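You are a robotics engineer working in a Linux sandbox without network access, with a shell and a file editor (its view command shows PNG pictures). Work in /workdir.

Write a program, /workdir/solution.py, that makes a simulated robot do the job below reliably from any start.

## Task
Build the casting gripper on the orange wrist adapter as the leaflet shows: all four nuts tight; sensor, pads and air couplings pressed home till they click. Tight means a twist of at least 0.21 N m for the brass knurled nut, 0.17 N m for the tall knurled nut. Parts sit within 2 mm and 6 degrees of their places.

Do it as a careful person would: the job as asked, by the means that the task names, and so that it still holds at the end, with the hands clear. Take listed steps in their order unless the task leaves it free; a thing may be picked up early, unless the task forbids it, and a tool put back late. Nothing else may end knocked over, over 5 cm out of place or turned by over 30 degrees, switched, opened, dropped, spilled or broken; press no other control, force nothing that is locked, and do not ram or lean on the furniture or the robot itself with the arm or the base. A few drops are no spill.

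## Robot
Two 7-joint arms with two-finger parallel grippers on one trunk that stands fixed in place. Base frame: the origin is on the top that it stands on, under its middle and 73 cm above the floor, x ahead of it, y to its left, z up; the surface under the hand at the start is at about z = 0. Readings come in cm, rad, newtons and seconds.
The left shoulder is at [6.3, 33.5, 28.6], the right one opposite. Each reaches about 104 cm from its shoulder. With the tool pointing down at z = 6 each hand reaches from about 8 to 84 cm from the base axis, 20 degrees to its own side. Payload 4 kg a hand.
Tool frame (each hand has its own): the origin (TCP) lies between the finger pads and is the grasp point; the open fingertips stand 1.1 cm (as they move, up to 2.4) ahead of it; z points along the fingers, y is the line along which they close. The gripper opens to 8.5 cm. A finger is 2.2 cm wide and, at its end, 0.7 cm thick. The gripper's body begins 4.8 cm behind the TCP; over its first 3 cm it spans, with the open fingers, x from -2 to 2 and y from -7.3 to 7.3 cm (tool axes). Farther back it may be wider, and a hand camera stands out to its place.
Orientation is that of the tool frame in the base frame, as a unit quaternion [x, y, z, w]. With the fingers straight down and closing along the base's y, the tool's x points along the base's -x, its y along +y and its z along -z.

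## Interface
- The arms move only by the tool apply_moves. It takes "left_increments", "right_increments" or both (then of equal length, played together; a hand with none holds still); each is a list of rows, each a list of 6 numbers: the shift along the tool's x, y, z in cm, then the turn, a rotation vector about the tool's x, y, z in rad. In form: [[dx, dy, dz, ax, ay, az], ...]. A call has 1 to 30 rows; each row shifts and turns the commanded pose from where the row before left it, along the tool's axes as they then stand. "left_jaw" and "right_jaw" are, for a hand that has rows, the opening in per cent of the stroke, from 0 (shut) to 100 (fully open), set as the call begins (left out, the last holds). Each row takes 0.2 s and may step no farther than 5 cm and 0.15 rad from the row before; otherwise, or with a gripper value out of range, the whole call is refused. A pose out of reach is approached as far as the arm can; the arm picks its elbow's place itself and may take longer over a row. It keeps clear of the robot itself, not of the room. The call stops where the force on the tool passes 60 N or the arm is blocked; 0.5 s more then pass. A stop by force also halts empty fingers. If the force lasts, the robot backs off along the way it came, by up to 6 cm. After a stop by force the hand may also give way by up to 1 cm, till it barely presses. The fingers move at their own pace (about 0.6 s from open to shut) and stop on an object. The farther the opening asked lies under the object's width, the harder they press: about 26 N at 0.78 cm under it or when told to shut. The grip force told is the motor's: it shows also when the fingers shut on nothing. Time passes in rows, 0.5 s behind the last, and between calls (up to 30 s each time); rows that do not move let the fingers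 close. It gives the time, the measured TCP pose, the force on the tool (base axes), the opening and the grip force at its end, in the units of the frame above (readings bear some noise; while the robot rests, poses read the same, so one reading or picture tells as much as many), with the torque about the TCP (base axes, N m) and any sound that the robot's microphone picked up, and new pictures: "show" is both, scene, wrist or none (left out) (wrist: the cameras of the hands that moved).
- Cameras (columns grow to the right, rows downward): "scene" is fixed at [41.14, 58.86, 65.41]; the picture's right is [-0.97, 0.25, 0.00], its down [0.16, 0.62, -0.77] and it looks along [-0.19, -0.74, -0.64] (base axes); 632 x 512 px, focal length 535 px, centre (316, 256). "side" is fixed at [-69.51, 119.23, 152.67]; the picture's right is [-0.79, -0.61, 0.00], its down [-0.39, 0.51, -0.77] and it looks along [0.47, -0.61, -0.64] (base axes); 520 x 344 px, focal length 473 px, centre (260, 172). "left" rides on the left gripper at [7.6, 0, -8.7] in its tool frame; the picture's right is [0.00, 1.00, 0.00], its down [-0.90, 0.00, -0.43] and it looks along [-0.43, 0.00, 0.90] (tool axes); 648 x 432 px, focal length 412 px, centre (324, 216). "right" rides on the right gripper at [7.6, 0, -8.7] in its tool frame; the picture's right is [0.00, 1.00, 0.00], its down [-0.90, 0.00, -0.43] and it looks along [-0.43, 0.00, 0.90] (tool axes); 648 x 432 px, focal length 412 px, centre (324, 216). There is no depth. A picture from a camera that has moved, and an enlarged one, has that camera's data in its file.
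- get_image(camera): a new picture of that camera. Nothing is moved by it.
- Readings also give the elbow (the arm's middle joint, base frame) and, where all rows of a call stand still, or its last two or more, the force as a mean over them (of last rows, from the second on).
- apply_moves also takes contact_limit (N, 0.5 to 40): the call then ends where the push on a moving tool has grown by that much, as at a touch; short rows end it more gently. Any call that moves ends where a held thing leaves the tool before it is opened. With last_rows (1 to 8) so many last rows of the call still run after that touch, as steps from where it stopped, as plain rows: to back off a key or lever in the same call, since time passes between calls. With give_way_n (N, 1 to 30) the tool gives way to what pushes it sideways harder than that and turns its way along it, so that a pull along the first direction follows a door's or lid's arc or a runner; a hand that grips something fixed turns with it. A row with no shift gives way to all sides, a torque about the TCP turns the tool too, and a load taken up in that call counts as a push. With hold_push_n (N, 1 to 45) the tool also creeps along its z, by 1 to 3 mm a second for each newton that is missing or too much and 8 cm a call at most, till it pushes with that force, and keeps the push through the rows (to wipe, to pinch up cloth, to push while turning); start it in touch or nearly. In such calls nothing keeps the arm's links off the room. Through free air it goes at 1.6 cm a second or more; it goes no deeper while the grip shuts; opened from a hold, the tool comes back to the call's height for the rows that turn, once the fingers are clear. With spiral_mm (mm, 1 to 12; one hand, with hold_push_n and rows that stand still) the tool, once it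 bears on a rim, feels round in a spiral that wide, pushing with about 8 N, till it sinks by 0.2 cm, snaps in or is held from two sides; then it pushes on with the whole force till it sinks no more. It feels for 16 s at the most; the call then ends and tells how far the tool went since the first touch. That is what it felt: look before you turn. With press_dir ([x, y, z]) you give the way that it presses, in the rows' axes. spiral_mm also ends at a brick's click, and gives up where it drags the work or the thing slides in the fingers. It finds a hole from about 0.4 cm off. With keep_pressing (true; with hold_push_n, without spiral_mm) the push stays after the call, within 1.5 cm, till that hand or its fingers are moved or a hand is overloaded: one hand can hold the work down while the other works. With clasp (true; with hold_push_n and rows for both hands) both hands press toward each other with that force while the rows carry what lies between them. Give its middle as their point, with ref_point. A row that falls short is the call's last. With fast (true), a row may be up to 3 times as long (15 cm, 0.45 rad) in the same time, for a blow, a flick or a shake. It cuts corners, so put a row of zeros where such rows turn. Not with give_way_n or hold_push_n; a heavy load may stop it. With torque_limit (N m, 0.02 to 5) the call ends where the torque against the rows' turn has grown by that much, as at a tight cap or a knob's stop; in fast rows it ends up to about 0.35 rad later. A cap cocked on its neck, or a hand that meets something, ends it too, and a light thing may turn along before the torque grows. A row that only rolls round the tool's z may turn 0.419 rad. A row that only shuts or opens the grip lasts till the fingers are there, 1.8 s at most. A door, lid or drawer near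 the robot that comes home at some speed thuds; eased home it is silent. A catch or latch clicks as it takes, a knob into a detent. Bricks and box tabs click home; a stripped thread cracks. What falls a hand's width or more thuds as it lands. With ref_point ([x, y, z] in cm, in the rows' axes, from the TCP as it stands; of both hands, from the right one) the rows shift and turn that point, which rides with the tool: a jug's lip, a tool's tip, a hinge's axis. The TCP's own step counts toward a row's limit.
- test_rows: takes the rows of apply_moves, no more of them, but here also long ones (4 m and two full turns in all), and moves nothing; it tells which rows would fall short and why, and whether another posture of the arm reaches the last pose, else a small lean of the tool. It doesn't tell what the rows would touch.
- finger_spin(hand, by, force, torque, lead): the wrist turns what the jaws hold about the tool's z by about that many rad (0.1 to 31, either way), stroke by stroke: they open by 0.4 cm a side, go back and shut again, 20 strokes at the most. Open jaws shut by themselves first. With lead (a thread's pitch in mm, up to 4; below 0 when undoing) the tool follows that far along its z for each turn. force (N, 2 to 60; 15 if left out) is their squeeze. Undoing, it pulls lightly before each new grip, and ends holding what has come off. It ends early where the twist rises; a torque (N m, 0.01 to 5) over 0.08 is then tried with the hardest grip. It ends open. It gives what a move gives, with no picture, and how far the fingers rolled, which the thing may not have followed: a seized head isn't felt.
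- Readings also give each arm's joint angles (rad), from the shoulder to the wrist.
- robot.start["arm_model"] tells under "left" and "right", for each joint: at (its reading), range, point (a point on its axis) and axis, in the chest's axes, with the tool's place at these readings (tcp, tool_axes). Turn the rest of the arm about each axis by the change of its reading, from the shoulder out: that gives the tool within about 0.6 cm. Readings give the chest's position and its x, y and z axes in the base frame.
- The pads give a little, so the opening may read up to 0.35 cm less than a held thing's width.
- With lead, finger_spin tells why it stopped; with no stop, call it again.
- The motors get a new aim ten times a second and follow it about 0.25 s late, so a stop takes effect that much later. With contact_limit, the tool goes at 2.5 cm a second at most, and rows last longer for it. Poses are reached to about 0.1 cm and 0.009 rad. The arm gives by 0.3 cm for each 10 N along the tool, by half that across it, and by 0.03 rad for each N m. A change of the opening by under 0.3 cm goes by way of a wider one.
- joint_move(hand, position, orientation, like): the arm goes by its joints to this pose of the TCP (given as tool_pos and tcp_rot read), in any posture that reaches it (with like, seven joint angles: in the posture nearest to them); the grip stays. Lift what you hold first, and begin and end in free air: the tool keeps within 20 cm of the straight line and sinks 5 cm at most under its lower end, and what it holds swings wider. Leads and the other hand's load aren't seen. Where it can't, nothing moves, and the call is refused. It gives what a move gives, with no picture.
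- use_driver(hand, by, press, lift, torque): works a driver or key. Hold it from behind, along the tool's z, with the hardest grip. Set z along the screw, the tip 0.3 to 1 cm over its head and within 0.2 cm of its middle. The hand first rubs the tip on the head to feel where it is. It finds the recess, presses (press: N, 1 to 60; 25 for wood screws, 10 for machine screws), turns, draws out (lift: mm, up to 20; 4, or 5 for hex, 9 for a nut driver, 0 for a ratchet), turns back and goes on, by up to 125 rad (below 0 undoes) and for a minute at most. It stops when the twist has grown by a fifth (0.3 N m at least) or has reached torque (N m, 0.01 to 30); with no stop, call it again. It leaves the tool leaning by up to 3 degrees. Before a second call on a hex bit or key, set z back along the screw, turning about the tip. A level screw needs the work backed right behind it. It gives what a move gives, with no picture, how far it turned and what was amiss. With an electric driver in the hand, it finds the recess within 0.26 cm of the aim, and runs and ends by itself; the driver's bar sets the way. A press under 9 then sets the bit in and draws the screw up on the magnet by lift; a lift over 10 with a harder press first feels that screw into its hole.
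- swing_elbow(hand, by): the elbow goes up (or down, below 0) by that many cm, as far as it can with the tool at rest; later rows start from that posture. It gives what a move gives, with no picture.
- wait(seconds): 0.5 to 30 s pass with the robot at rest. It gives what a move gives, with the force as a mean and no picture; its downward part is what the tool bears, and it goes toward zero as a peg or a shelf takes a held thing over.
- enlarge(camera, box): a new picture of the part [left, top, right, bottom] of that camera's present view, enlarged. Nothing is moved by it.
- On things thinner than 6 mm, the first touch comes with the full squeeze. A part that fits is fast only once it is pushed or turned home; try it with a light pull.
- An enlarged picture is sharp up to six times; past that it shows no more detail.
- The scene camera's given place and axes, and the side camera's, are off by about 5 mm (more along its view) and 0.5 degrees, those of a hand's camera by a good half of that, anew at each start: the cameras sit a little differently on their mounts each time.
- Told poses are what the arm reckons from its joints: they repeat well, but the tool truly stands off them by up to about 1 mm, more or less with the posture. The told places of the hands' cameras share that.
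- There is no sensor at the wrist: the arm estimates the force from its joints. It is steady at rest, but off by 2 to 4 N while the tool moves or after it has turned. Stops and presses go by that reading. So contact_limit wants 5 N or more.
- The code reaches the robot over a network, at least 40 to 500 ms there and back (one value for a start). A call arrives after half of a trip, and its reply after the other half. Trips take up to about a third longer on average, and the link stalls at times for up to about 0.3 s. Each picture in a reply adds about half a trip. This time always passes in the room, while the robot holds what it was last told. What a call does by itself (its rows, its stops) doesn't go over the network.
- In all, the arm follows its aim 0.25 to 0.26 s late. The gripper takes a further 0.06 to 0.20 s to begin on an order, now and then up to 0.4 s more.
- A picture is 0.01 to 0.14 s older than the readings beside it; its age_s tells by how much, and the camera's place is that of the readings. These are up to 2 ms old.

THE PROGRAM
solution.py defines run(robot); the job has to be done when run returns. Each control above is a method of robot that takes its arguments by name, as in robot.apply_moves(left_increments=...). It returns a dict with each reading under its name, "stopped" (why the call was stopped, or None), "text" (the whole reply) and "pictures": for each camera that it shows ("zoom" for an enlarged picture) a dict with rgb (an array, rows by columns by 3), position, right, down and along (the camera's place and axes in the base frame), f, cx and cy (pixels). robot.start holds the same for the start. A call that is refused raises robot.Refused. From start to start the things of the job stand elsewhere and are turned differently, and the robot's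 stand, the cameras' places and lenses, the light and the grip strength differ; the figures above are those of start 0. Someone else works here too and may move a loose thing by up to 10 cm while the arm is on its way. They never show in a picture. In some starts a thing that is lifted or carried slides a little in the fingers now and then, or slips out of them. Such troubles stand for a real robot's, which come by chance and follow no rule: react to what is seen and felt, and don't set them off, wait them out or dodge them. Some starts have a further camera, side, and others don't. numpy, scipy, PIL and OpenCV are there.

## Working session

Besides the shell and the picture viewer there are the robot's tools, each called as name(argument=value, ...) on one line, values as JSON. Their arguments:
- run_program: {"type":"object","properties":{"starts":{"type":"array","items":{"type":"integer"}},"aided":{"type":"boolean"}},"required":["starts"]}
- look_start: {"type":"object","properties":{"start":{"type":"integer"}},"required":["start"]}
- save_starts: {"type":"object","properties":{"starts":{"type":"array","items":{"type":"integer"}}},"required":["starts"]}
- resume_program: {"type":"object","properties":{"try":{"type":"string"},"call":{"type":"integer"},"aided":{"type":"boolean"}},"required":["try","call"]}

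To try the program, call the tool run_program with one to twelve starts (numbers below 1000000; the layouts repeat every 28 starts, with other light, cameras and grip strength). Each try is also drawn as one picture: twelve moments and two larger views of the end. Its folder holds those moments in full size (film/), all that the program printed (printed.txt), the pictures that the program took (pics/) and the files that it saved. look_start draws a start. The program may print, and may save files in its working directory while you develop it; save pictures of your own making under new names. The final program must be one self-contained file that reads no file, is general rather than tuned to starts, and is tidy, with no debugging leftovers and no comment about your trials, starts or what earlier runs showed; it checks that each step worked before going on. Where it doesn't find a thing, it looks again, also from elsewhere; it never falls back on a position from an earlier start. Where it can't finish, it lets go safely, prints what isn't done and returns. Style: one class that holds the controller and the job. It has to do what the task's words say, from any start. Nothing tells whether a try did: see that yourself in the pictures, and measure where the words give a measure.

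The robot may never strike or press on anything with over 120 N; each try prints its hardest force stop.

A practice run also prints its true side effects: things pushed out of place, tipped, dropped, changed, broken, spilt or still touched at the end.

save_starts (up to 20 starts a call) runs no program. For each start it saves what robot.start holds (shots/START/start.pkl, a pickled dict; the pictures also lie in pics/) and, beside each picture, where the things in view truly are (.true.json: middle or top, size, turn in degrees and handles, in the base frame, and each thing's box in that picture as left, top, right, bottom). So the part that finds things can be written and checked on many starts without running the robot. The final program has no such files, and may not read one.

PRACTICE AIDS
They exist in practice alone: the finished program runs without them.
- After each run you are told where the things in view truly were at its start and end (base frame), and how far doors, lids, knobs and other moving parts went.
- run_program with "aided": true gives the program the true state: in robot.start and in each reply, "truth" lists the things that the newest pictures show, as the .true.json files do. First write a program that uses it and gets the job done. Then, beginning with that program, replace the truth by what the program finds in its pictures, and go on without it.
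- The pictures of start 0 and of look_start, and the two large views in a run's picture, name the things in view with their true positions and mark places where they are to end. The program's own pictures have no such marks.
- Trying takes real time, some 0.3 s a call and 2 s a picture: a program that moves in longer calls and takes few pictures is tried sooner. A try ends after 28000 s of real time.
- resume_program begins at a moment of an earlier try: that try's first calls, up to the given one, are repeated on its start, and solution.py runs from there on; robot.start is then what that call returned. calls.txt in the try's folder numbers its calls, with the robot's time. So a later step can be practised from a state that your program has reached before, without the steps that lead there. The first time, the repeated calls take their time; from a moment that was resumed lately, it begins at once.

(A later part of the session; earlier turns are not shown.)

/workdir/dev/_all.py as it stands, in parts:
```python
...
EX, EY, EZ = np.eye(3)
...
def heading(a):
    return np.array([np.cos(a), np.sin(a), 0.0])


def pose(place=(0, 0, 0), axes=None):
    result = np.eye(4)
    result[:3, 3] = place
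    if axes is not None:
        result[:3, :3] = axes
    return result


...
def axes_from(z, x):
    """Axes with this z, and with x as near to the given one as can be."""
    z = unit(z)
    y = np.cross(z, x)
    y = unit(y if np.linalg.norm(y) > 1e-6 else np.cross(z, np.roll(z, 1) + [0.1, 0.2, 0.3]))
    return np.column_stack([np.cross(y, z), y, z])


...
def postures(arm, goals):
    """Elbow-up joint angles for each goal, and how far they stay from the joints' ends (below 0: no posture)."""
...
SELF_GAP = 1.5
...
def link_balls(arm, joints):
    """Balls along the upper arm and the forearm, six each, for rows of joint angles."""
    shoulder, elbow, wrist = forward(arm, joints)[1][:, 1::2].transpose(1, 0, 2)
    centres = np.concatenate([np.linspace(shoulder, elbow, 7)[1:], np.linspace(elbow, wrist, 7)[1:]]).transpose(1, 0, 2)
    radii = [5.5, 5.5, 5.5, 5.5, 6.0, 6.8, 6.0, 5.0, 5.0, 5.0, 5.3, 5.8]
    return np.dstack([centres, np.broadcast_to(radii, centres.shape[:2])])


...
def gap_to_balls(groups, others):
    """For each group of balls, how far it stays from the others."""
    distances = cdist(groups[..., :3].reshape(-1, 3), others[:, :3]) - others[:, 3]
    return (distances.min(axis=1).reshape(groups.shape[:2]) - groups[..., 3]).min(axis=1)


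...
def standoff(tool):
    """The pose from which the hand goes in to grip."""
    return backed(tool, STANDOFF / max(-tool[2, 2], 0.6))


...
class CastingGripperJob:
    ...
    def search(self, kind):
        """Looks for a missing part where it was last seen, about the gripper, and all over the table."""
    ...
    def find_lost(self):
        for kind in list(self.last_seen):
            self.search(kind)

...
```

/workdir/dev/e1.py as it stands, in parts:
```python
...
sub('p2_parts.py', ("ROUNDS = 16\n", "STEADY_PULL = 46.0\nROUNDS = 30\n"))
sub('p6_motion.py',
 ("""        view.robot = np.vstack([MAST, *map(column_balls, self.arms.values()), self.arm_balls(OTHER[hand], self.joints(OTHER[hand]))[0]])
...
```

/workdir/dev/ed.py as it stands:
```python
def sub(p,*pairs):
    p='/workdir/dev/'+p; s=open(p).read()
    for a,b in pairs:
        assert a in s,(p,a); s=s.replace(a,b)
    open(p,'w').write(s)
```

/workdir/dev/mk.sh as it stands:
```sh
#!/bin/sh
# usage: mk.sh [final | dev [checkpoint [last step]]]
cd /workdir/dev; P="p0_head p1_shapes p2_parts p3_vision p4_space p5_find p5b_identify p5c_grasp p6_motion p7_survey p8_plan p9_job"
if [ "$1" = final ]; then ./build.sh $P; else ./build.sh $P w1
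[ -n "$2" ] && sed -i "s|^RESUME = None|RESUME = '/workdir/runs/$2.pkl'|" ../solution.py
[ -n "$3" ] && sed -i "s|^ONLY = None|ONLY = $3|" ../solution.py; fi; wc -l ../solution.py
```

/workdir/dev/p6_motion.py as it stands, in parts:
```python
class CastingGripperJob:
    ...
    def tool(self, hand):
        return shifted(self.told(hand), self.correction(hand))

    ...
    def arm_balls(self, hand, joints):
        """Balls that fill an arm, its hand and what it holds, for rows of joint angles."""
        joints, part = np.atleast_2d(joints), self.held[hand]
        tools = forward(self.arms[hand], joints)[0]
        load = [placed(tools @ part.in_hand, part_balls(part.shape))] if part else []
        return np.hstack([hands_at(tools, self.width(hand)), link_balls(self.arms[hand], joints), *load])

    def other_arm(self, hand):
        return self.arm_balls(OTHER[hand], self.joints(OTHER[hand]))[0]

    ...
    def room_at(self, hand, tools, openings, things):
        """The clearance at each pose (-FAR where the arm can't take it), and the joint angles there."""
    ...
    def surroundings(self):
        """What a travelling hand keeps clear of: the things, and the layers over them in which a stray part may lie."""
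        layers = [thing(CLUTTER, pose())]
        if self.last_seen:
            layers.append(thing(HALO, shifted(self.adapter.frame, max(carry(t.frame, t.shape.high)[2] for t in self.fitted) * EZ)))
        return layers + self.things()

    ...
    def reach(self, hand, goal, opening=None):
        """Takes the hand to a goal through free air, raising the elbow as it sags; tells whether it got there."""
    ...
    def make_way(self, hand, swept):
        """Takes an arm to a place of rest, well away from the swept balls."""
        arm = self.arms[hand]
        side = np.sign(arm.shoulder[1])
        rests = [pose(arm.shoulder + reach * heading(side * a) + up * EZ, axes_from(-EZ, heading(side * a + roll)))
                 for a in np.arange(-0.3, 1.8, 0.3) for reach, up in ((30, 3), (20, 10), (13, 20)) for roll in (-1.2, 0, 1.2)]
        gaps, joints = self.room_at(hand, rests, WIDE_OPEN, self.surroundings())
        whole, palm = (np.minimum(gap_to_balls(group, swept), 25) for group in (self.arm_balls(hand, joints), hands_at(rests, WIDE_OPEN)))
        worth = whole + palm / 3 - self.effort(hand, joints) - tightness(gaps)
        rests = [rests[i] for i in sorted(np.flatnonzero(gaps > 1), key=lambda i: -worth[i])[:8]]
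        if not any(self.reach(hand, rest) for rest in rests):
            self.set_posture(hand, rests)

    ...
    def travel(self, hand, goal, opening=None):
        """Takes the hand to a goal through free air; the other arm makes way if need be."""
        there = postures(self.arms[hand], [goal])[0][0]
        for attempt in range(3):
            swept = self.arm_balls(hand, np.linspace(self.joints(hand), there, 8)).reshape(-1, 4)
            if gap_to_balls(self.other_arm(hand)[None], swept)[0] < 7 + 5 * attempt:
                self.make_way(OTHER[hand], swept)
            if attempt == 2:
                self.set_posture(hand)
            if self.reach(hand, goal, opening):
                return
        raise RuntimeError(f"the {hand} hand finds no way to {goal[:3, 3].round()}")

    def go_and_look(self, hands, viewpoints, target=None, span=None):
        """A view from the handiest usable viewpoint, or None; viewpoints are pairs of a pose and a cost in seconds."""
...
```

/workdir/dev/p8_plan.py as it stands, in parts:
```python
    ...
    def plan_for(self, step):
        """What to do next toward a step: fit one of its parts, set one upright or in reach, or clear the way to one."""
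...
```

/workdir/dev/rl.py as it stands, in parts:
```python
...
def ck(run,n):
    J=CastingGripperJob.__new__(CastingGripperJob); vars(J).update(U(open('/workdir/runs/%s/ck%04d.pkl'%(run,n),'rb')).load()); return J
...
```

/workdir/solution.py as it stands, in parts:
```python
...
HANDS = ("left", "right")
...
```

```bash
cd /workdir; cat dev/p9_job.py
```

```text
    # ------------------------------------------------------------ taking a part and putting it down

    def settle(self, hand, goal, near, true, opening=None):
        """Brings the tool within near cm and true rad of a goal, aiming past it by what the arm falls short."""
        aim = goal
        for _ in range(4):
            if self.move(hand, aim, opening, step=0.5, contact_limit=15):
                raise RuntimeError(f"the {hand} hand met something as it took aim")
            distance, twist = apart(self.tool(hand), goal)
            if distance < near and twist < true:
                break
            aim = goal @ inverse(self.tool(hand)) @ aim

    def take(self, plan):
        """Looks at a part from close by, grips it and lifts it out from among the other things."""
        hand, part, grip, things = plan.hand, plan.part, plan.grip, self.things(without=plan.part)
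        planned = part.frame @ grip.tool
        self.travel(hand, standoff(planned), grip.opening)
        self.confirm(part, self.look(hand, middle_of(part), part.shape.radius + 3))
        goal = part.frame @ grip.tool
        if np.dot(apart(planned, goal), (1, 4)) > 0.12 and not any(self.takes(hand, part, [grip], things)):
            raise RuntimeError(f"the {part.kind} needs another grip")
        self.settle(hand, standoff(goal), 0.2, 0.02)
        self.move(hand, goal @ inverse(standoff(goal)) @ self.aim(hand), contact_limit=9)
        if apart(self.tool(hand), goal)[0] > 0.45:
            raise RuntimeError(f"the {hand} hand met something on its way to the {part.kind}")
        too_low = goal[2, 3] - self.tool(hand)[2, 3]
        if too_low > 0.08:
            self.move(hand, shifted(self.aim(hand), too_low * EZ))
        self.play(hand, [self.aim(hand)], 0)
        if not -0.45 < self.width(hand) - grip.width < 0.3:
            self.play(hand, [self.aim(hand)], grip.opening)
            self.lose(part)
            raise RuntimeError(f"the {hand} hand did not get hold of the {part.kind}")
        miss = inverse(goal) @ self.tool(hand)
        part.in_hand = inverse(grip.tool @ pose(miss[:3, 3] * [1, 0, 1], turn(turn_vector(miss[:3, :3]) * EY)))
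        part.grip, self.held[hand] = grip, part
        self.loose = [t for t in self.loose if t is not part]
        gripped, way = self.aim(hand), way_out(part, grip, things) or [shifted(goal, STANDOFF * EZ)]
        if self.play(hand, through([gripped] + way, step=1.0), contact_limit=20):
            self.move(hand, gripped, step=0.5, contact_limit=20)
            self.draw_free(hand, self.open_way(part))
            self.leave(hand)
            raise RuntimeError(f"the {part.kind} was caught on something")

    def draw_free(self, hand, way):
        """Pulls steadily on a wedged part for as long as it gives way little by little."""
        for _ in range(40):
            before, aim = self.told(hand), self.aims[hand]
            lacking = STEADY_PULL + way @ self.readings[f"{hand}_ft_force"]
            self.send(hand, [aim] + line(aim, shifted(aim, way * lacking / 30), step=0.25))
            self.call("wait", seconds=25)
            if not 0.04 < way @ (self.told(hand) - before)[:3, 3] < 1.2:
                break
        self.move(hand, self.tool(hand), step=0.5)

    def measure_hold(self, hand, view):
        """Learns from a view how the part sits in the fingers; tells whether it has slid."""
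        part = self.held[hand]
        before = view.tool @ part.in_hand
        frame, shown = held_pose(part.shape, before, view)
        if shown < 0.33:
            raise RuntimeError(f"the {part.kind} does not sit in the fingers as it should")
        part.in_hand = inverse(view.tool) @ frame
        distance, twist = apart(before, frame)
        return distance > 0.6 or twist > 0.12

    def height(self, hand, place):
        """How high the held part is over a place."""
        return (self.tool(hand) @ self.held[hand].in_hand)[2, 3] - place[2, 3]

    def lower(self, hand, by, step, force):
        """Lowers the hand in short steps, till it pushes with a force at the most."""
        return self.move(hand, shifted(self.aim(hand), -by * EZ), step=step, contact_limit=force)

    def release(self, hand, opening):
        self.held[hand] = None
        self.play(hand, [self.aim(hand)], opening)

    def leave(self, hand):
        """Lets go of the held part where it is; it must be looked for."""
        part = self.held[hand]
        part.frame = self.tool(hand) @ part.in_hand
        self.release(hand, part.grip.opening)
        self.lose(part)

    def withdraw(self, hand):
        """Backs the hand out, along its fingers or with a load upward, as far as the joints allow; a load that sticks is left."""
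        arm, here = self.arms[hand], self.aim(hand)
        path = line(here, shifted(here, STANDOFF * EZ) if self.held[hand] else standoff(here), step=2)
        joints, misses = follow(arm, self.joints(hand), path)
        able = (misses < 2e-3) & (joint_room(arm, joints) > 0.02) & (joints[:, 3] > 0.2)
        limit = {"contact_limit": 35} if self.held[hand] else {}
        if self.play(hand, path[:np.argmin(np.append(able[1:], False))], **limit):
            self.leave(hand)
            self.withdraw(hand)

    def put_down(self, hand, place, measure=True):
        """Leaves the held part on the table, in about this pose; one that has swung far in the fingers must be looked for."""
        part = self.held[hand]
        planned = place @ part.grip.tool
        hang = carry(planned @ part.in_hand, part.shape.points)[:, 2].min()
        self.travel(hand, shifted(planned, max(STANDOFF, 3 - hang) * EZ))
        if measure:
            self.measure_hold(hand, self.look(hand))
        goal = place @ inverse(part.in_hand)
        swung = apart(goal, planned)[1] > 0.3 or self.room_at(hand, [shifted(goal, 1.5 * EZ)], part.grip.width, self.things())[0][0] < 0
        if swung:
            goal, part.in_hand = planned, inverse(planned) @ place
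        self.move(hand, raised(shifted(goal, 0.8 * EZ), goal[2, 3] + 0.4 - lowest(hands_at([goal], part.grip.width))[0]),
                  step=0.5, contact_limit=12)
        for _ in range(2):
            if self.height(hand, place) > 0.25:
                self.lower(hand, self.height(hand, place) + 0.35, 0.12, 5)
        part.frame, part.views = rocked_upright(part.shape, place), []
        self.release(hand, part.grip.width + 1.4)
        self.loose.append(part)
        if swung:
            self.lose(part)
        self.withdraw(hand)

    def put_aside(self, hand):
        """Leaves the held part in a free place, standing as well as the grip allows."""
        part = self.held[hand]
        places = (place for margin in (1.2, 0.55) for place in self.free_places(hand, part, part.grip, self.things(), margin))
        self.put_down(hand, self.random.choice(list(itertools.islice(places, 8)) or [part.frame]), measure=False)

    def let_go(self, hand):
        """Lowers the held part onto whatever is under it, and leaves it there."""
        self.lower(hand, self.height(hand, pose()), 0.5, 8)
        self.leave(hand)
        self.withdraw(hand)

    def drag(self, plan):
        """Bears lightly on a part with the shut fingertips and drags it; where it ends is left to be seen."""
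        hand, part = plan.hand, plan.part
        over, slide = part.frame @ plan.grip.tool, (plan.place - part.frame)[:3, 3]
        self.travel(hand, standoff(over), 0)
        self.lose(part)
        if not self.move(hand, shifted(over, 0.4 * EZ), contact_limit=9):
            self.lower(hand, 1.2, 0.12, 5)
            bearing = shifted(self.aim(hand), -0.2 * EZ)
            self.play(hand, through([self.aim(hand), bearing, shifted(bearing, slide)], step=0.3), contact_limit=25)
        self.withdraw(hand)

    def shift_part(self, plan):
        if plan.grip.width:
            self.take(plan)
            self.put_down(plan.hand, plan.place)
        else:
            self.drag(plan)

    # ------------------------------------------------------------ fitting a part

    def seen_motion(self, view, step, screens):
        """The motion from where the step's seat is thought to be to where a view shows it."""
        motion = best_motion(self.fitted, [view], (0.5, 0.4, 0.3, 0.2, 0.15, 0.1, 0.07), (0.15, 0.15, 0.05, 0.002, 0.002, 0.005), screens)
        if step.host is None:
            return motion
        host = self.steps[step.host].part
        others = [thing(t.shape, motion @ t.frame) for t in self.fitted if t is not host]
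        return best_motion([thing(host.shape, motion @ host.frame)], [view], (0.12, 0.08, 0.06),
                           (0.05, 0.05, 0.02, 0.002, 0.002, 0.01), screens + others) @ motion

    def feel_for_seat(self, hand):
        """Bears lightly on the held part and leads it round in a spiral; tells whether it sank, is caught or slides freely."""
        middle, passed = shifted(self.aim(hand), -0.3 * EZ), [self.tool(hand)[:3, 3]]
        for k in range(22):
            self.move(hand, shifted(middle, (0.1 + 0.025 * k) * heading(k * np.pi / 3)), step=0.15)
            passed.append(self.tool(hand)[:3, 3])
            if passed[-1][2] < passed[0][2] - 0.2:
                self.move(hand, pose([*passed[-1][:2], middle[2, 3]], middle[:3, :3]))
                return "sank"
        self.move(hand, shifted(middle, 0.3 * EZ))
        return "caught" if np.ptp(passed, axis=0)[:2].max() < 0.62 else "free"

    def work_in(self, hand, kind, seat):
        """Bears lightly on the ring and leads it round in a small spiral, in which it slips into its snug recess."""
        middle = shifted(self.aim(hand), (kind.rim - 0.3 - self.height(hand, seat)) * EZ)
        self.move(hand, middle, step=0.15)
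        self.play(hand, [shifted(middle, min(0.08 + 0.025 * k, 0.45) * heading(k * np.pi / 3)) for k in range(24)] + [middle])
        self.lower(hand, self.height(hand, seat) + 0.2, 0.1, 7)
        return self.height(hand, seat) < kind.rim - 0.11

    def dip_over_ring(self, hand, seat):
        """Dips the body, from one side of its play on the studs after another, till it goes over the ring and home."""
        middle = shifted(self.aim(hand), (1.0 - self.height(hand, seat)) * EZ)
        for k in range(20):
            side = bool(k) * heading(2.6 * k)
            dip = [0 * side, 0.45 * side, 0.25 * side, 0.25 * side - 0.75 * EZ] if k else [-0.75 * EZ]
            self.play(hand, through([self.aim(hand)] + [shifted(middle, by) for by in dip], step=0.2))
            if self.height(hand, seat) < 0.5:
                self.move(hand, shifted(middle, -0.8 * EZ), step=0.2)
                self.move(hand, shifted(middle, -1.3 * EZ), step=0.2)
                if self.height(hand, seat) < 0.3:
                    return True
        return False

    def enter(self, hand, kind, seat):
        """Lowers the held part into its seat, as far as it goes without force; tells whether it got there."""
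        goal = shifted(seat, (kind.rim + 0.4) * EZ) @ inverse(self.held[hand].in_hand)
        self.settle(hand, goal, 0.07, 0.004 if self.held[hand].kind == "body" else 0.012)
        if self.held[hand].kind == "ring":
            return self.work_in(hand, kind, seat)
        for attempt, force in enumerate((6, 12, 12, 12, 16)):
            felt = attempt > 1 and self.feel_for_seat(hand)
            if felt == "free":
                return False
            self.lower(hand, self.height(hand, seat) - kind.entered + 0.35, 0.2, 22 if felt == "caught" else force)
            height = self.height(hand, seat)
            if felt == "caught" or height < kind.entered + 0.3:
                return height < kind.rim - 0.15 and (self.held[hand].kind != "body" or self.dip_over_ring(hand, seat))
        return False

    def insert(self, hand, step):
        """Brings the held part over its seat, aims by a view of both and enters it; returns the seat as seen."""
        part, kind = self.held[hand], KINDS[step.kind]
        for _ in range(5):
            (cost,), (seat,) = self.seat_choices(hand, step, [shifted(inverse(part.in_hand), 0.3 * EZ)], self.things())
            if cost == np.inf:
                break
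            self.travel(hand, shifted(seat, (kind.rim + HOVER) * EZ) @ inverse(part.in_hand))
            view = self.look(hand)
            if self.measure_hold(hand, view):
                continue
            seat = self.seen_motion(view, step, [thing(part.shape, view.tool @ part.in_hand)]) @ seat
            if self.enter(hand, kind, seat):
                return seat
            self.move(hand, raised(self.aim(hand), view.tool[2, 3]), step=0.5)
        raise RuntimeError(f"the {step.kind} does not go into its seat")

    def press_home(self, hand, step, seat):
        """Presses a part in with the shut fingertips; tells whether it clicked or, having no catch, is felt to be down."""
        kind, home = KINDS[step.kind], "snap" in self.sounds
        down = seat[:3, 3] + (SHAPES[step.kind].high[2] + fingertip(0)) * EZ
        over = pose(down + (kind.entered + 0.8) * EZ, axes_from(-EZ, self.aim(hand)[:3, 0]))
        for force in (28, 38) if kind.clicks else (12, 20):
            if not home:
                self.move(hand, raised(self.aim(hand), over[2, 3]), step=1.5)
                self.settle(hand, over, 0.1, 0.02, opening=0)
                self.lower(hand, 3, 0.2, force)
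                home = "snap" in self.sounds if kind.clicks else abs(self.tool(hand)[2, 3] - down[2]) < 0.3
        return home

    def roll_room(self, hand, axis, opening):
        """The rolls about its axis that the tool can take from this pose, in steps, in the way that tightens."""
        arm, ends = self.arms[hand], []
        for sign in (-1, 1):
            tools = np.array([axis @ pose(axes=turn(sign * ROLL_STEP * k * EZ)) for k in range(1, 27)])
            joints = follow(arm, self.joints(hand), tools)[0][1:]
            free = (joint_room(arm, joints) > 0.12) & (sag(arm, joints) < 2.5 * MOST_SAG)
            free &= self.clearance(hand, tools, joints, opening, self.things()) > 0.05
            free &= gap_to_balls(self.arm_balls(hand, joints), self.other_arm(hand)) > 2 * SELF_GAP
            ends.append(sign * np.argmin(np.append(free, False)))
        return max(ends[0], ends[1] - 26), ends[1]

    def nut_grip(self, hand, step, seat):
        """The pose of the tool on the knurl of a nut, upright and turned as it is now."""
        kind = KINDS[step.kind]
        return pose(seat[:3, 3] + (kind.tip + 0.15 + fingertip(kind.width)) * EZ, axes_from(-EZ, self.aim(hand)[:3, 0]))

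    def run_down(self, hand, step, seat):
        """Turns a nut that stands on its stud most of the way down, in long strokes with a light grip."""
        kind, axis = KINDS[step.kind], self.nut_grip(hand, step, seat)
        loose, light = kind.width + 0.7, kind.width - 0.55
        self.move(hand, axis, step=1.0)
        first, last = self.roll_room(hand, axis, loose)
        rolled = [axis @ pose(axes=turn(ROLL_STEP * k * EZ)) for k in range(first, last + 1)]
        at, left, stops = -first, FREE_RUN, 0
        while left > 0 and stops < 3 and len(rolled) > 6:
            stroke = rolled[at:][:int(left / ROLL_STEP) + 2]
            stops += bool(self.play(hand, stroke[:1] * 2 + [shifted(tool, -0.1 * EZ) for tool in stroke], light, torque_limit=0.65))
            if self.width(hand) < light + 0.1:
                raise RuntimeError(f"the {step.kind} does not stand on its stud")
            end = min(range(at, at + len(stroke)), key=lambda k: (apart(rolled[k], self.tool(hand))[1]))
            left -= ROLL_STEP * (end - at)
            at = 0 if left > 0 else min(end, len(rolled) // 2)
            self.play(hand, [self.aim(hand)] * 2 + rolled[at:end + 1][::-1], loose)

    def tighten(self, hand, step, seat):
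        """Turns a nut till its twist has risen well past what counts as tight; tells whether it has."""
        kind = KINDS[step.kind]
        for margin in (1.7, 1.7, 1.4, 1.25):
            self.move(hand, self.nut_grip(hand, step, seat), kind.width + 0.7, step=1.0)
            stopped = self.call("finger_spin", hand=hand, by=16, force=15, torque=margin * kind.twist, lead=10 * THREAD_PITCH)["stopped"]
            self.aims[hand], self.openings[hand] = self.told(hand), self.width(hand)
            if "twist" in str(stopped) or "nothing" in str(stopped):
                return "twist" in stopped
        return False

    def seen_in_seat(self, hand, step, seat):
        """The seat itself if views show a step's part in it; else the pose near it in which they show the part, or None."""
        shape, kind, views = SHAPES[step.kind], KINDS[step.kind], []
        for view in self.seat_views(hand, thing(shape, seat)):
            view.camera = inverse(self.seen_motion(view, step, [thing(shape, seat)])) @ view.camera
            views.append(view)
            frames = [fit(shape, shifted(seat, up * EZ), views, (0.2, 0.15, 0.1, 0.08, 0.06), (0.08, 0.08, 0.1, 0.01, 0.01, 0.02), self.fitted)
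                      for up in (0, 0.3, 0.6, kind.rim)]
            scores = [agreement(shape, frame, views, 0.07, self.fitted) for frame in frames]
            best = np.argmax(np.dot(scores, (1, -0.3)))
            distance, twist = apart(frames[best], seat)
            shown = np.divide(*scores[best]) > 0.33 - 0.05 * len(views)
            if shown and distance < 0.22 and twist < 0.08:
                return seat
        return frames[best] if shown else None

    def seat_views(self, hand, part):
        """Views of a part on the gripper: from where the hand is, then from low down on further sides."""
        views = [self.look(hand)]
        yield views[0]
        for _ in range(2):
            view = self.close_view(middle_of(part), part.shape.radius + 3, views, slope=0.5)
            if view:
                views.append(view)
                yield view

    def make_fast(self, hand, step, seat):
        """Tightens a part or presses it home and backs off; tells whether it was felt to be fast, or None if it needs neither."""
        kind = KINDS[step.kind]
        means = self.tighten if kind.twist else self.press_home if kind.clicks or step.kind == "ring" else None
        fast = means and means(hand, step, seat)
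        self.withdraw(hand)
        return fast

    def true_seat(self, step, frame):
        """The pose in a step's seat that is turned most like this one."""
        return min(self.seat(step) @ symmetries(step.kind), key=lambda seat: apart(seat, frame)[1])

    def finish(self, hand, step, part):
        """Makes a loose part fast in the seat in which it stands, and checks by eye that it is in its place."""
        kind, true_seat = KINDS[step.kind], self.true_seat(step, part.frame)
        seat = pose([*part.frame[:2, 3], true_seat[2, 3]], true_seat[:3, :3])
        try:
            if kind.twist:
                self.run_down(hand, step, seat)
            fast, over = self.make_fast(hand, step, seat), self.aim(hand)
            seen = self.seen_in_seat(hand, step, true_seat)
            if fast is not None and seen is not None and seen is not true_seat:
                self.travel(hand, over, kind.width + 0.8)
                fast = self.make_fast(hand, step, seat)
                seen = self.seen_in_seat(hand, step, true_seat)
        except RuntimeError:
            self.lose(part)
            raise
        if fast or (seen is true_seat and (fast is None or kind.clicks)):
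            self.loose = [t for t in self.loose if t is not part]
            step.part, part.frame = part, true_seat
            self.fitted.append(part)
            return
        if seen is None:
            self.lose(part)
        else:
            part.frame, part.views = seen, []
        raise RuntimeError(f"the {step.kind} is not fast in its place")

    def fit_part(self, hand, step):
        """Seats the held part and lets go of it."""
        part, kind, self.sounds, step.resumed = self.held[hand], KINDS[step.kind], "", 0
        seat = self.insert(hand, step)
        if kind.clicks:
            self.lower(hand, 1.6, 0.2, 22)
        part.frame = pose([*(self.tool(hand) @ part.in_hand)[:2, 3], seat[2, 3]], seat[:3, :3])
        self.release(hand, kind.width + 0.8)
        self.loose.append(part)
        self.finish(hand, step, part)

    def stands_in_seat(self, step, part):
        """Whether a loose part is worth finishing where it is; one that is screwed or clicked down always is."""
        kind, seat = KINDS[step.kind], self.true_seat(step, part.frame)
        (x, y, z), twist = part.frame[:3, 3] - seat[:3, 3], apart(part.frame, seat)[1]
        caught = (kind.twist or kind.clicks) and z < 0.25
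        return part.kind == step.kind and np.hypot(x, y) < 0.35 and twist < 0.25 and z < kind.entered + 0.3 and (caught or not step.resumed)

    def resume(self, step, part):
        """Goes on with a part that was left standing in its seat."""
        kind, tool, self.sounds = KINDS[step.kind], fitting_grips(step.kind)[0].plain, ""
        choices = [(*self.seat_choices(hand, step, [tool], self.things(without=part)), hand) for hand in HANDS]
        _, (seat,), hand = min(choices, key=lambda choice: choice[0])
        step.resumed += 1
        self.travel(hand, shifted(seat, (kind.rim + HOVER) * EZ) @ tool, kind.width + 0.8)
        self.finish(hand, step, part)

    # ------------------------------------------------------------ the job

    def recover(self):
        """Backs both hands out of whatever they are near, and sets down what they hold."""
        for hand in HANDS:
            if gap_to_things(hands_at([self.tool(hand)], self.width(hand)), self.surroundings())[0] < 0.5:
                with contextlib.suppress(RuntimeError):
                    self.withdraw(hand)
            if self.held[hand]:
                self.put_aside(hand)

    def persist(self, piece_of_work, *arguments):
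        """Repeats a piece of work till it tells that it is done, recovering from what goes wrong."""
        troubles, self.dead_ends = [], {hand: [] for hand in HANDS}
        for _ in range(ROUNDS):
            try:
                if troubles:
                    self.recover()
                if piece_of_work(*arguments):
                    return
            except SETBACKS as trouble:
                troubles.append(str(trouble))
                print(f"Setback: {trouble}.")
                if troubles.count(str(trouble)) > 4 and "slipped" not in str(trouble):
                    break
        raise RuntimeError("the setbacks do not end")

    def clear_adapter(self):
        """Moves one of the parts that the growing gripper would hem in; tells whether none is left."""
        self.find_lost()
        plan = next(filter(None, map(self.early_plan, self.loose)), None)
        if plan:
            self.shift_part(plan)
        return not plan

    def advance(self, step):
        """Does the next thing toward a step; tells whether the step is done."""
        self.find_lost()
        if not any(part.kind == step.kind for part in self.loose):
            self.search(step.kind)
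        if not any(part.kind == step.kind for part in self.loose):
            raise RuntimeError(f"the {step.kind} is nowhere to be seen")
        for part in self.loose:
            if self.stands_in_seat(step, part):
                self.resume(step, part)
                return True
        plan = self.plan_for(step)
        if plan.place is not None:
            self.shift_part(plan)
            return False
        self.take(plan)
        self.fit_part(plan.hand, step)
        return True

    def stand_clear(self):
        """Leaves both hands empty and well away from the gripper."""
        self.recover()
        for hand in HANDS * bool(self.adapter):
            self.make_way(hand, np.array([[*middle_of(self.adapter), 15]]))
        return True

    def build(self):
        try:
            self.persist(self.survey)
            self.persist(self.clear_adapter)
            for step in self.steps:
                self.persist(self.advance, step)
        except RuntimeError as trouble:
            print(f"Giving up: {trouble}.")
        try:
            self.persist(self.stand_clear)
        except RuntimeError:
            print("The hands could not be taken clear.")
            for hand in filter(self.held.get, HANDS):
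                with contextlib.suppress(RuntimeError):
                    self.let_go(hand)
        undone = [step.kind for step in self.steps if not step.part]
        print("Not fitted: " + ", ".join(undone) + "." if undone else "The gripper is built.")


def run(robot):
    CastingGripperJob(robot).build()
```

```bash
cd /workdir/dev; cat > e5.py <<'EOF'
from ed import sub
sub('p6_motion.py',
("""                 for a in np.arange(-0.3, 1.8, 0.3) for reach, up in ((30, 3), (20, 10), (13, 20)) for roll in (-1.2, 0, 1.2)]""",
 """                 for a in np.arange(-0.3, 1.8, 0.3) for reach, up in ((30, 3), (20, 10), (13, 20)) for roll in (-1.2, 0, 1.2)]"""),
("""            if self.reach(hand, goal, opening):
                return
        raise RuntimeError(f"the {hand} hand finds no way""",
 """            if self.reach(hand, goal, opening):
                return
        if gap_to_balls(self.arm_balls(hand, there), self.other_arm(hand))[0] < SELF_GAP + 2:
            self.dead_ends[hand].append(link_balls(self.arms[hand], there[None])[0])
        raise RuntimeError(f"the {hand} hand finds no way"""))
sub('p9_job.py',
("""        self.find_lost()
        if not any(part.kind == step.kind for part in self.loose):
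            self.search(step.kind)
""", """        lost = step.kind in self.last_seen
        self.find_lost()
        if not lost and not any(part.kind == step.kind for part in self.loose):
            self.search(step.kind)
"""))
EOF
python3 e5.py; cat rl.py; ./mk.sh dev
cat > t_x.py <<'EOF'
from rl import *
import time
np.set_printoptions(precision=2,suppress=True,linewidth=180)
J=ck('029_start228',283); h='left'; plan=J.plan_for(J.steps[5]); goal=standoff(plan.part.frame@plan.grip.tool)
print('plan',plan.hand,plan.place is not None, goal[:3,3], goal[:3,2])
there=postures(J.arms[h],[goal])[0][0]; swept=J.arm_balls(h,np.linspace(J.joints(h),there,8)).reshape(-1,4)
print('there',there,'right',J.tool('right')[:3,3],J.joints('right'),'gap',gap_to_balls(J.other_arm(h)[None],swept),'end',gap_to_balls(J.arm_balls(h,there),J.other_arm(h)))
arm=J.arms['right']; side=-1
opts=[(a,reach,up,roll) for a in np.arange(-1.2,1.8,0.3) for reach,up in ((55,8),(44,3),(30,3),(24,6),(24,-10),(30,18),(20,10),(40,25),(25,32)) for roll in (-1.2,0,1.2)]
rests=[pose(arm.shoulder+reach*heading(side*a)+up*EZ,axes_from(-EZ,heading(side*a+roll))) for a,reach,up,roll in opts]
gaps,joints=J.room_at('right',rests,8.5,J.surroundings()); w=gap_to_balls(J.arm_balls('right',joints),swept); e=gap_to_balls(J.arm_balls('right',joints),J.arm_balls(h,there)[0])
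for i in [i for i in np.argsort(-w) if gaps[i]>1][:14]: print(np.round(opts[i],1),rests[i][:3,3].round(),'gap %.1f whole %.1f end %.1f'%(gaps[i],w[i],e[i]))
for k in range(5):
    t=time.time(); J.dead_ends[plan.hand].append(link_balls(J.arms[plan.hand],there[None])[0])
    plan=J.plan_for(J.steps[5]); goal=standoff(plan.part.frame@plan.grip.tool); there=postures(J.arms[plan.hand],[goal])[0][0]
    print(k,plan.hand,None if plan.place is None else plan.place[:3,3],goal[:3,3],goal[:3,2],'end',gap_to_balls(J.arm_balls(plan.hand,there),J.other_arm(plan.hand)),round(time.time()-t,1))
    if plan.hand=='right': break
EOF
timeout 200 python3 t_x.py; cat p8_plan.py
```

```text
# loads saved views and checkpoints of dev runs
import os; os.environ['OMP_NUM_THREADS']=os.environ['OPENBLAS_NUM_THREADS']='1'
import sys; sys.path.insert(0,'/workdir/dev')
from devlib import *
g=load(*'p0_head p1_shapes p2_parts p3_vision p4_space p5_find p5b_identify p5c_grasp p6_motion p7_survey p8_plan p9_job'.split()); globals().update(g)
class U(pickle.Unpickler):
    def persistent_load(s,k):
        if k=='robot': return None
        if isinstance(k,tuple): v=lv(k[1]); v.camera=np.array(k[2]); v.doubt=k[3]; return v
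        return SHAPES[k[2:]] if k.startswith('S:') else g[k]
def lv(f,n=None):
    if n is not None: f='/workdir/runs/%s/v/%03d'%(f,n)
    v=Record(**U(open(f+'.pkl','rb')).load()); v.rgb=cv2.imread(f+'.png')[...,::-1].copy()
    v.layers=[edge_layer(v.rgb,s) for s in (1,2,4)]; v.tones=v.layers[0].tones; return v
def ck(run,n):
    J=CastingGripperJob.__new__(CastingGripperJob); vars(J).update(U(open('/workdir/runs/%s/ck%04d.pkl'%(run,n),'rb')).load()); return J
def show(views,name,cols=2,scale=1,over=True):
    ims=[]
    for v in views:
        items=[(t.shape,t.frame) for t in v.things+[v.held]*bool(v.held)] if over else []
        im=overlay(g,v,items,scale); cv2.putText(im,os.path.basename(v.file),(5,18),0,.6,(255,255,0),2); ims.append(cv2.resize(im,(648*scale,432*scale)))
    while len(ims)%cols: ims.append(ims[0]*0)
    cv2.imwrite('/workdir/pics/'+name+'.png',np.vstack([np.hstack(ims[i:i+cols]) for i in range(0,len(ims),cols)])[...,::-1])
if __name__=='__main__':
    a=sys.argv; show([lv(a[1],int(n)) for n in a[3:]],a[2],cols=min(2,len(a)-3) if len(a)<9 else 3,over=not a[2].startswith('raw'))
2485 ../solution.py
plan left False [ 30.46 -33.04  11.07] [ 0.  0. -1.]
there [ 1.21  1.19 -0.    0.45  0.    1.5  -1.21] right [ 34.65 -41.81  31.52] [ 0.32 -0.03  0.61  1.86  0.02  1.31 -0.01] gap [-1.07] end [-1.07]
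[ 0.3 30.  18.   0. ] [ 35. -42.  47.] gap 3.7 whole 2.1 end 2.1
[ 0.3 30.  18.   1.2] [ 35. -42.  47.] gap 4.7 whole 1.9 end 1.9
[ 0. 44.  3.  0.] [ 50. -33.  32.] gap 5.0 whole 1.4 end 6.7
[ 0.  44.   3.  -1.2] [ 50. -33.  32.] gap 5.0 whole 1.0 end 7.4
[ 0.6 20.  10.   1.2] [ 23. -44.  39.] gap 2.3 whole 0.4 end 0.4
[ 0.  44.   3.   1.2] [ 50. -33.  32.] gap 5.0 whole -0.5 end 7.4
[-0.3 55.   8.   1.2] [ 59. -17.  37.] gap 1.7 whole -0.8 end 1.1
[ 0.3 30.   3.   0. ] [ 35. -42.  32.] gap 3.7 whole -1.0 end -1.0
[ 0.3 30.   3.   1.2] [ 35. -42.  32.] gap 4.7 whole -1.2 end -1.2
[ 0.3 20.  10.  -1.2] [ 25. -39.  39.] gap 3.7 whole -1.7 end -1.7
[ 0.  30.  18.   1.2] [ 36. -33.  47.] gap 5.0 whole -1.9 end -1.9
[-1.2 20.  10.   1.2] [ 13. -14.  39.] gap 1.7 whole -1.9 end -1.9
[ 0.  30.  18.  -1.2] [ 36. -33.  47.] gap 5.0 whole -2.0 end -1.9
[ 0.3 20.  10.   1.2] [ 25. -39.  39.] gap 5.0 whole -2.3 end -2.3
0 right [16.78 12.07  0.01] [ 30.74 -33.04  11.46] [-0.15  0.   -0.99] end [44.26] 1.9

    # ------------------------------------------------------------ planning how to take a part

    def seat(self, step):
        """The pose in which a step's part is to end."""
        if step.host is None:
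            return self.adapter.frame @ step.seat
        host = self.steps[step.host]
        return (host.part.frame if host.part else self.seat(host)) @ step.seat

    def step_for(self, part):
        """The last step that uses a part of this kind."""
        return [step for step in self.steps if step.kind == part.kind][-1]

    def things_at(self, step, part):
        """What will stand around a part when its step comes."""
        before = [s for s in self.steps[:step.number] if not s.part]
        gone = {s.kind for s in before} - {step.kind}
        return (self.room + self.furniture + self.fitted + [t for t in self.loose if t is not part and t.kind not in gone]
                + [thing(SHAPES[s.kind], self.seat(s), s.kind) for s in before])

    def takes(self, hand, part, grips, things):
        """The ways in which a hand can take a part with one of the grips, the cheapest first."""
        if not grips:
            return
        tools = part.frame @ np.array([grip.tool for grip in grips])
        widths, openings, costs = np.array([(grip.width, grip.opening, grip.cost) for grip in grips]).T
        gaps, joints = self.room_at(hand, tools, widths, things)
        costs += strain(joints) / 3 + self.effort(hand, joints) / 2
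        for share in (0, 0.15, 0.4, 1):
            live = np.flatnonzero(gaps > TOUCHING)
            if len(live):
                stops = [tool + share * (standoff(tool) - tool) for tool in tools[live]]
                gaps[live] = np.minimum(gaps[live], self.room_at(hand, stops, openings[live], things + [part])[0] - share ** 2)
        costs += 20 * np.maximum(0.6 - gaps, 0)
        for index in sorted(np.flatnonzero(gaps > TOUCHING), key=lambda i: costs[i])[:30]:
            way = way_out(part, grips[index], things)
            if way and self.room_at(hand, way, widths[index], [])[0].min() > 0:
                yield Record(hand=hand, part=part, grip=grips[index], cost=costs[index], gap=gaps[index], place=None)

    def seat_choices(self, hand, step, tools_on_part, things):
        """For each pose of the tool on a part, the cost of fitting it so (inf where it can't be), and its pose in the seat."""
        kind, frames = KINDS[step.kind], self.seat(step) @ symmetries(step.kind)
        released = pose(kind.entered * (step.kind == "ring") * EZ) @ frames
        tools = (released @ np.array(tools_on_part)[:, None]).reshape(-1, 4, 4)
        hovers = pose((kind.rim + HOVER) * EZ) @ tools
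        (gaps, joints), (above, _) = (self.room_at(hand, t, kind.width + 0.8, things) for t in (tools, hovers))
        if step.kind != "body":
            uprights = [pose(hover[:3, 3] + 3 * EZ, axes_from(-EZ, hover[:3, 0])) for hover in hovers]
            above[postures(self.arms[hand], uprights)[1] < 0.08] = -FAR
        costs = strain(joints) + 8 * np.maximum(1.2 - gaps, 0) + self.effort(hand, joints) / 2
        rims, eyes = np.tile(frames[0, :3, 3] + (kind.rim + 0.05) * EZ, (len(tools), 1)), (hovers @ CAMERA)[:, :3, 3]
        costs += 8 * np.any([hidden(t.shape, local(t.frame, rims), local(t.frame, eyes)) for t in things], axis=0)
        costs = np.where((gaps > 0.02) & (above > 1), costs, np.inf).reshape(len(tools_on_part), -1)
        return costs.min(axis=1), frames[costs.argmin(axis=1)]

    def seating_grips(self, step, part):
        """For each hand, the grips with which it can bring a part into its seat, with the cost of that added."""
        grips, found = fitting_grips(step.kind), {}
        plains = {id(grip.plain): grip.plain for grip in grips}
        for hand in HANDS:
            costs = dict(zip(plains, self.seat_choices(hand, step, list(plains.values()), self.things_at(step, part))[0]))
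            found[hand] = [Record(**{**vars(grip), "cost": grip.cost + costs[id(grip.plain)]})
                           for grip in grips if costs[id(grip.plain)] < np.inf]
        return found

    def fitting_plan(self, part, step, grips=None):
        """The best way to take a part so that it can go straight into its seat, or None."""
        if part.kind == "ring" and part.frame[2, 2] < 0:
            part.frame = part.frame @ pose(2 * part.shape.middle, turn(np.pi * EX))
        if tilt_of(part) > 0.55:
            return None
        grips = grips or self.seating_grips(step, part)
        plans = [next(self.takes(hand, part, grips[hand], self.things_at(step, part)), None) for hand in HANDS]
        return min(filter(None, plans), key=lambda plan: plan.cost, default=None)

    def free_places(self, hand, part, grip, things, margin=1.2):
        """Poses on the table in which the hand can leave a part that it holds so, the handiest first."""
        spots = carry(self.adapter.frame, list(itertools.product(np.arange(-26, 16, 3), np.arange(-46, 46, 3), [0])))
        standing = [t for t in things if t.shape is not TABLE]
        probes = np.column_stack([spots + EZ, np.zeros(len(spots))])[:, None]
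        room = np.minimum(gap_to_things(probes, standing), gap_to_balls(probes, MAST) - 8)
        reach = np.linalg.norm((spots - self.arms[hand].shoulder)[:, :2], axis=1)
        costs = (np.linalg.norm(spots - middle_of(part), axis=1) + np.linalg.norm(spots - self.adapter.frame[:3, 3], axis=1)) / 15
        costs += 2 * (FAR - room) + np.maximum(np.abs(reach - 42) - 12, 0) / 2
        order = [i for i in np.argsort(costs) if room[i] > 1.6 + 2 * margin and spots[i, 0] > 8]
        rest = shifted(grip.rest, -carry(grip.rest, part.shape.middle) * [1, 1, 0])
        for some in (order[k:k + 25] for k in range(0, len(order), 25)):
            frames = np.array([pose(spots[i], turn(a * EZ)) @ rest for i in some for a in np.arange(12) * np.pi / 6])
            gaps, joints = self.room_at(hand, frames @ grip.tool, grip.opening, standing)
            above = np.minimum(*(self.room_at(hand, tools, grip.opening, things)[0] for tools in
                                 (pose(STANDOFF * EZ) @ frames @ grip.tool, [standoff(tool) for tool in frames @ grip.tool])))
            load = placed(frames, part_balls(part.shape))
            around = np.minimum(gap_to_things(load, standing), gap_to_balls(load + [0, 0, STANDOFF, 0], self.trunk()) - 4)
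            worth = costs[some].repeat(12) + strain(joints) + self.effort(hand, joints) / 2
            yield from (frames[i] for i in np.argsort(worth) if min(gaps[i], above[i], around[i] / 2.1) > margin)

    def moving_plan(self, part, things, counts=(2500, 12000), may_lie=True):
        """The best way to set a part down where it can be taken for fitting, or at least be set upright from; or None."""
        step = self.step_for(part)
        seating = self.seating_grips(step, part)

        def leads_on(place, upright, most):
            there, part.frame = part.frame, rocked_upright(part.shape, place)
            onward = self.fitting_plan(part, step, seating) if upright else self.moving_plan(part, things, (1500,), False)
            part.frame = there
            return onward and onward.gap > TOUCHING + 0.05 and onward.cost < most

        passes = zip(counts * any(seating.values()), (40, np.inf), (1.2, 0.55))
        for (count, most, margin), upright in itertools.product(passes, (True, False)[:1 + may_lie]):
            grips = moving_grips(part, upright, count, self.random)
            plans = [plan for hand in HANDS for plan in itertools.islice(self.takes(hand, part, grips, things), 3)]
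            for plan in sorted(plans, key=lambda plan: plan.cost):
                places = itertools.islice(self.free_places(plan.hand, part, plan.grip, things, margin), 0, 60 if may_lie else 1, 7)
                plan.place = next((place for place in places if not may_lie or leads_on(place, upright, most)), None)
                if plan.place is not None:
                    return plan
        return None

    def unblocking_plan(self, part):
        """A way to take one of a part's loose neighbours away from it, or None."""
        keep_off = thing(make_shape(rod(14, -1, 0.1, "others"), spacing=4), pose(middle_of(part) * [1, 1, 0]))
        neighbours = [other for other in nearby(part, self.loose, 5.9) if other is not part]
        for other in sorted(neighbours, key=lambda t: gap_to_place(middle_of(part), [t])):
            plan = self.moving_plan(other, self.things(without=other) + [keep_off], (2500,))
            if plan:
                return plan
        return None

    def open_way(self, part):
        """The level direction in which a part has the most room to slide."""
        ways = [heading(a) for a in np.arange(16) * np.pi / 8]
        loads = placed([shifted(part.frame, far * way + 0.3 * EZ) for way in ways for far in SLIDE], part_balls(part.shape))
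        room = np.minimum(gap_to_things(loads, self.things(without=part)[1:]), gap_to_balls(loads, self.trunk()) - 3)
        return ways[np.argmax(room.reshape(len(ways), -1) @ (1 / SLIDE))]

    def dragging_plan(self, part):
        """A way to drag a part that no grip reaches into the open, with the shut fingertips on its top; or None."""
        things, way = self.things(without=part), self.open_way(part)
        for count in (400, 3000, 15000):
            grips = dragging_grips(part, count, self.random)
            for plan in sorted((plan for hand in HANDS for plan in self.takes(hand, part, grips, things)), key=lambda plan: plan.cost):
                passed = [shifted(part.frame, far * way - 0.3 * EZ) @ plan.grip.tool for far in SLIDE]
                if self.room_at(plan.hand, passed, 0, things)[0].min() > 0:
                    plan.place = shifted(part.frame, SLIDE[-1] * way)
                    return plan
        return None

    def plan_for(self, step):
        """What to do next toward a step: fit one of its parts, set one upright or in reach, or clear the way to one."""
        parts = [part for part in self.loose if part.kind == step.kind]
        for planner in (lambda part: self.fitting_plan(part, step), lambda part: self.moving_plan(part, self.things(without=part)),
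                        self.unblocking_plan, self.dragging_plan):
            plans = list(filter(None, map(planner, parts)))
            if plans:
                return min(plans, key=lambda plan: plan.cost + 20 * (plan.part.score < 1.5 * SURE))
        raise RuntimeError(f"no hand can take the {step.kind}")

    def early_plan(self, part):
        """A way to move a part now, if the growing gripper would hem it in; else None."""
        step = self.step_for(part)
        if step.number < 2 or not nearby(part, [self.adapter], 5.9):
            return None
        later = self.fitting_plan(part, step)
        if later and later.gap > 0.25:
            return None
        plan = self.moving_plan(part, self.things(without=part))
        if plan or later or self.moving_plan(part, self.things_at(step, part)):
            return plan
        return self.unblocking_plan(part) or self.dragging_plan(part)
```

```bash
cd /workdir/dev; python3 - <<'EOF'
from ed import sub
sub('p6_motion.py',
("""                 for a in np.arange(-0.3, 1.8, 0.3) for reach, up in ((30, 3), (20, 10), (13, 20)) for roll in (-1.2, 0, 1.2)]""",
 """                 for a in np.arange(-0.3, 1.8, 0.3) for reach, up in ((44, 3), (30, 3), (20, 10)) for roll in (-1.2, 0, 1.2)]"""))
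EOF
cat > t_y.py <<'EOF'
from rl import *
J=ck('029_start228',283)
for h in HANDS:
    arm=J.arms[h]; side=np.sign(arm.shoulder[1])
    for reach,up in ((44,3),(30,3),(20,10),(13,20)):
        rests=[pose(arm.shoulder+reach*heading(side*a)+up*EZ,axes_from(-EZ,heading(side*a+roll))) for a in np.arange(-0.3,1.8,0.3) for roll in (-1.2,0,1.2)]
        print(h,reach,up,(J.room_at(h,rests,8.5,J.surroundings())[0]>1).sum())
EOF
python3 t_y.py; ./mk.sh final; python3 -m py_compile ../solution.py && echo ok; (time timeout 250 python3 t_dry.py 4 9) 2>&1 | tail -15; grep -n "open(\|pickle\|truth\|RESUME\|TODO" ../solution.py
```

```text
left 44 3 24
left 30 3 24
left 20 10 24
left 13 20 0
right 44 3 6
right 30 3 8
right 20 10 10
right 13 20 0
2344 ../solution.py
ok
(4, 811, 317, 25, 'no reach right make_way [ 50. -33.  32.] from [ 0.4 -0.   0.6  1.9  0.   1.3 -0. ] now [ 0.4 -0.   0.6  1.9  0.   1.3 -0. ] want [-0.   0.3  0.   1.4 -0.   1.4  0. ] gap [5.]\nThe gripper is built.\n', 'J', 2, 'S', 5, 'minq6 0.38')
(9, 795, 309, 18, 'The gripper is built.\n', 'J', 2, 'S', 5, 'minq6 0.33')

real	0m25.959s
user	0m42.012s
sys	0m1.573s
```

```bash
cd /workdir; cp solution.py dev/final_030.py
```

```text
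(no output)
```

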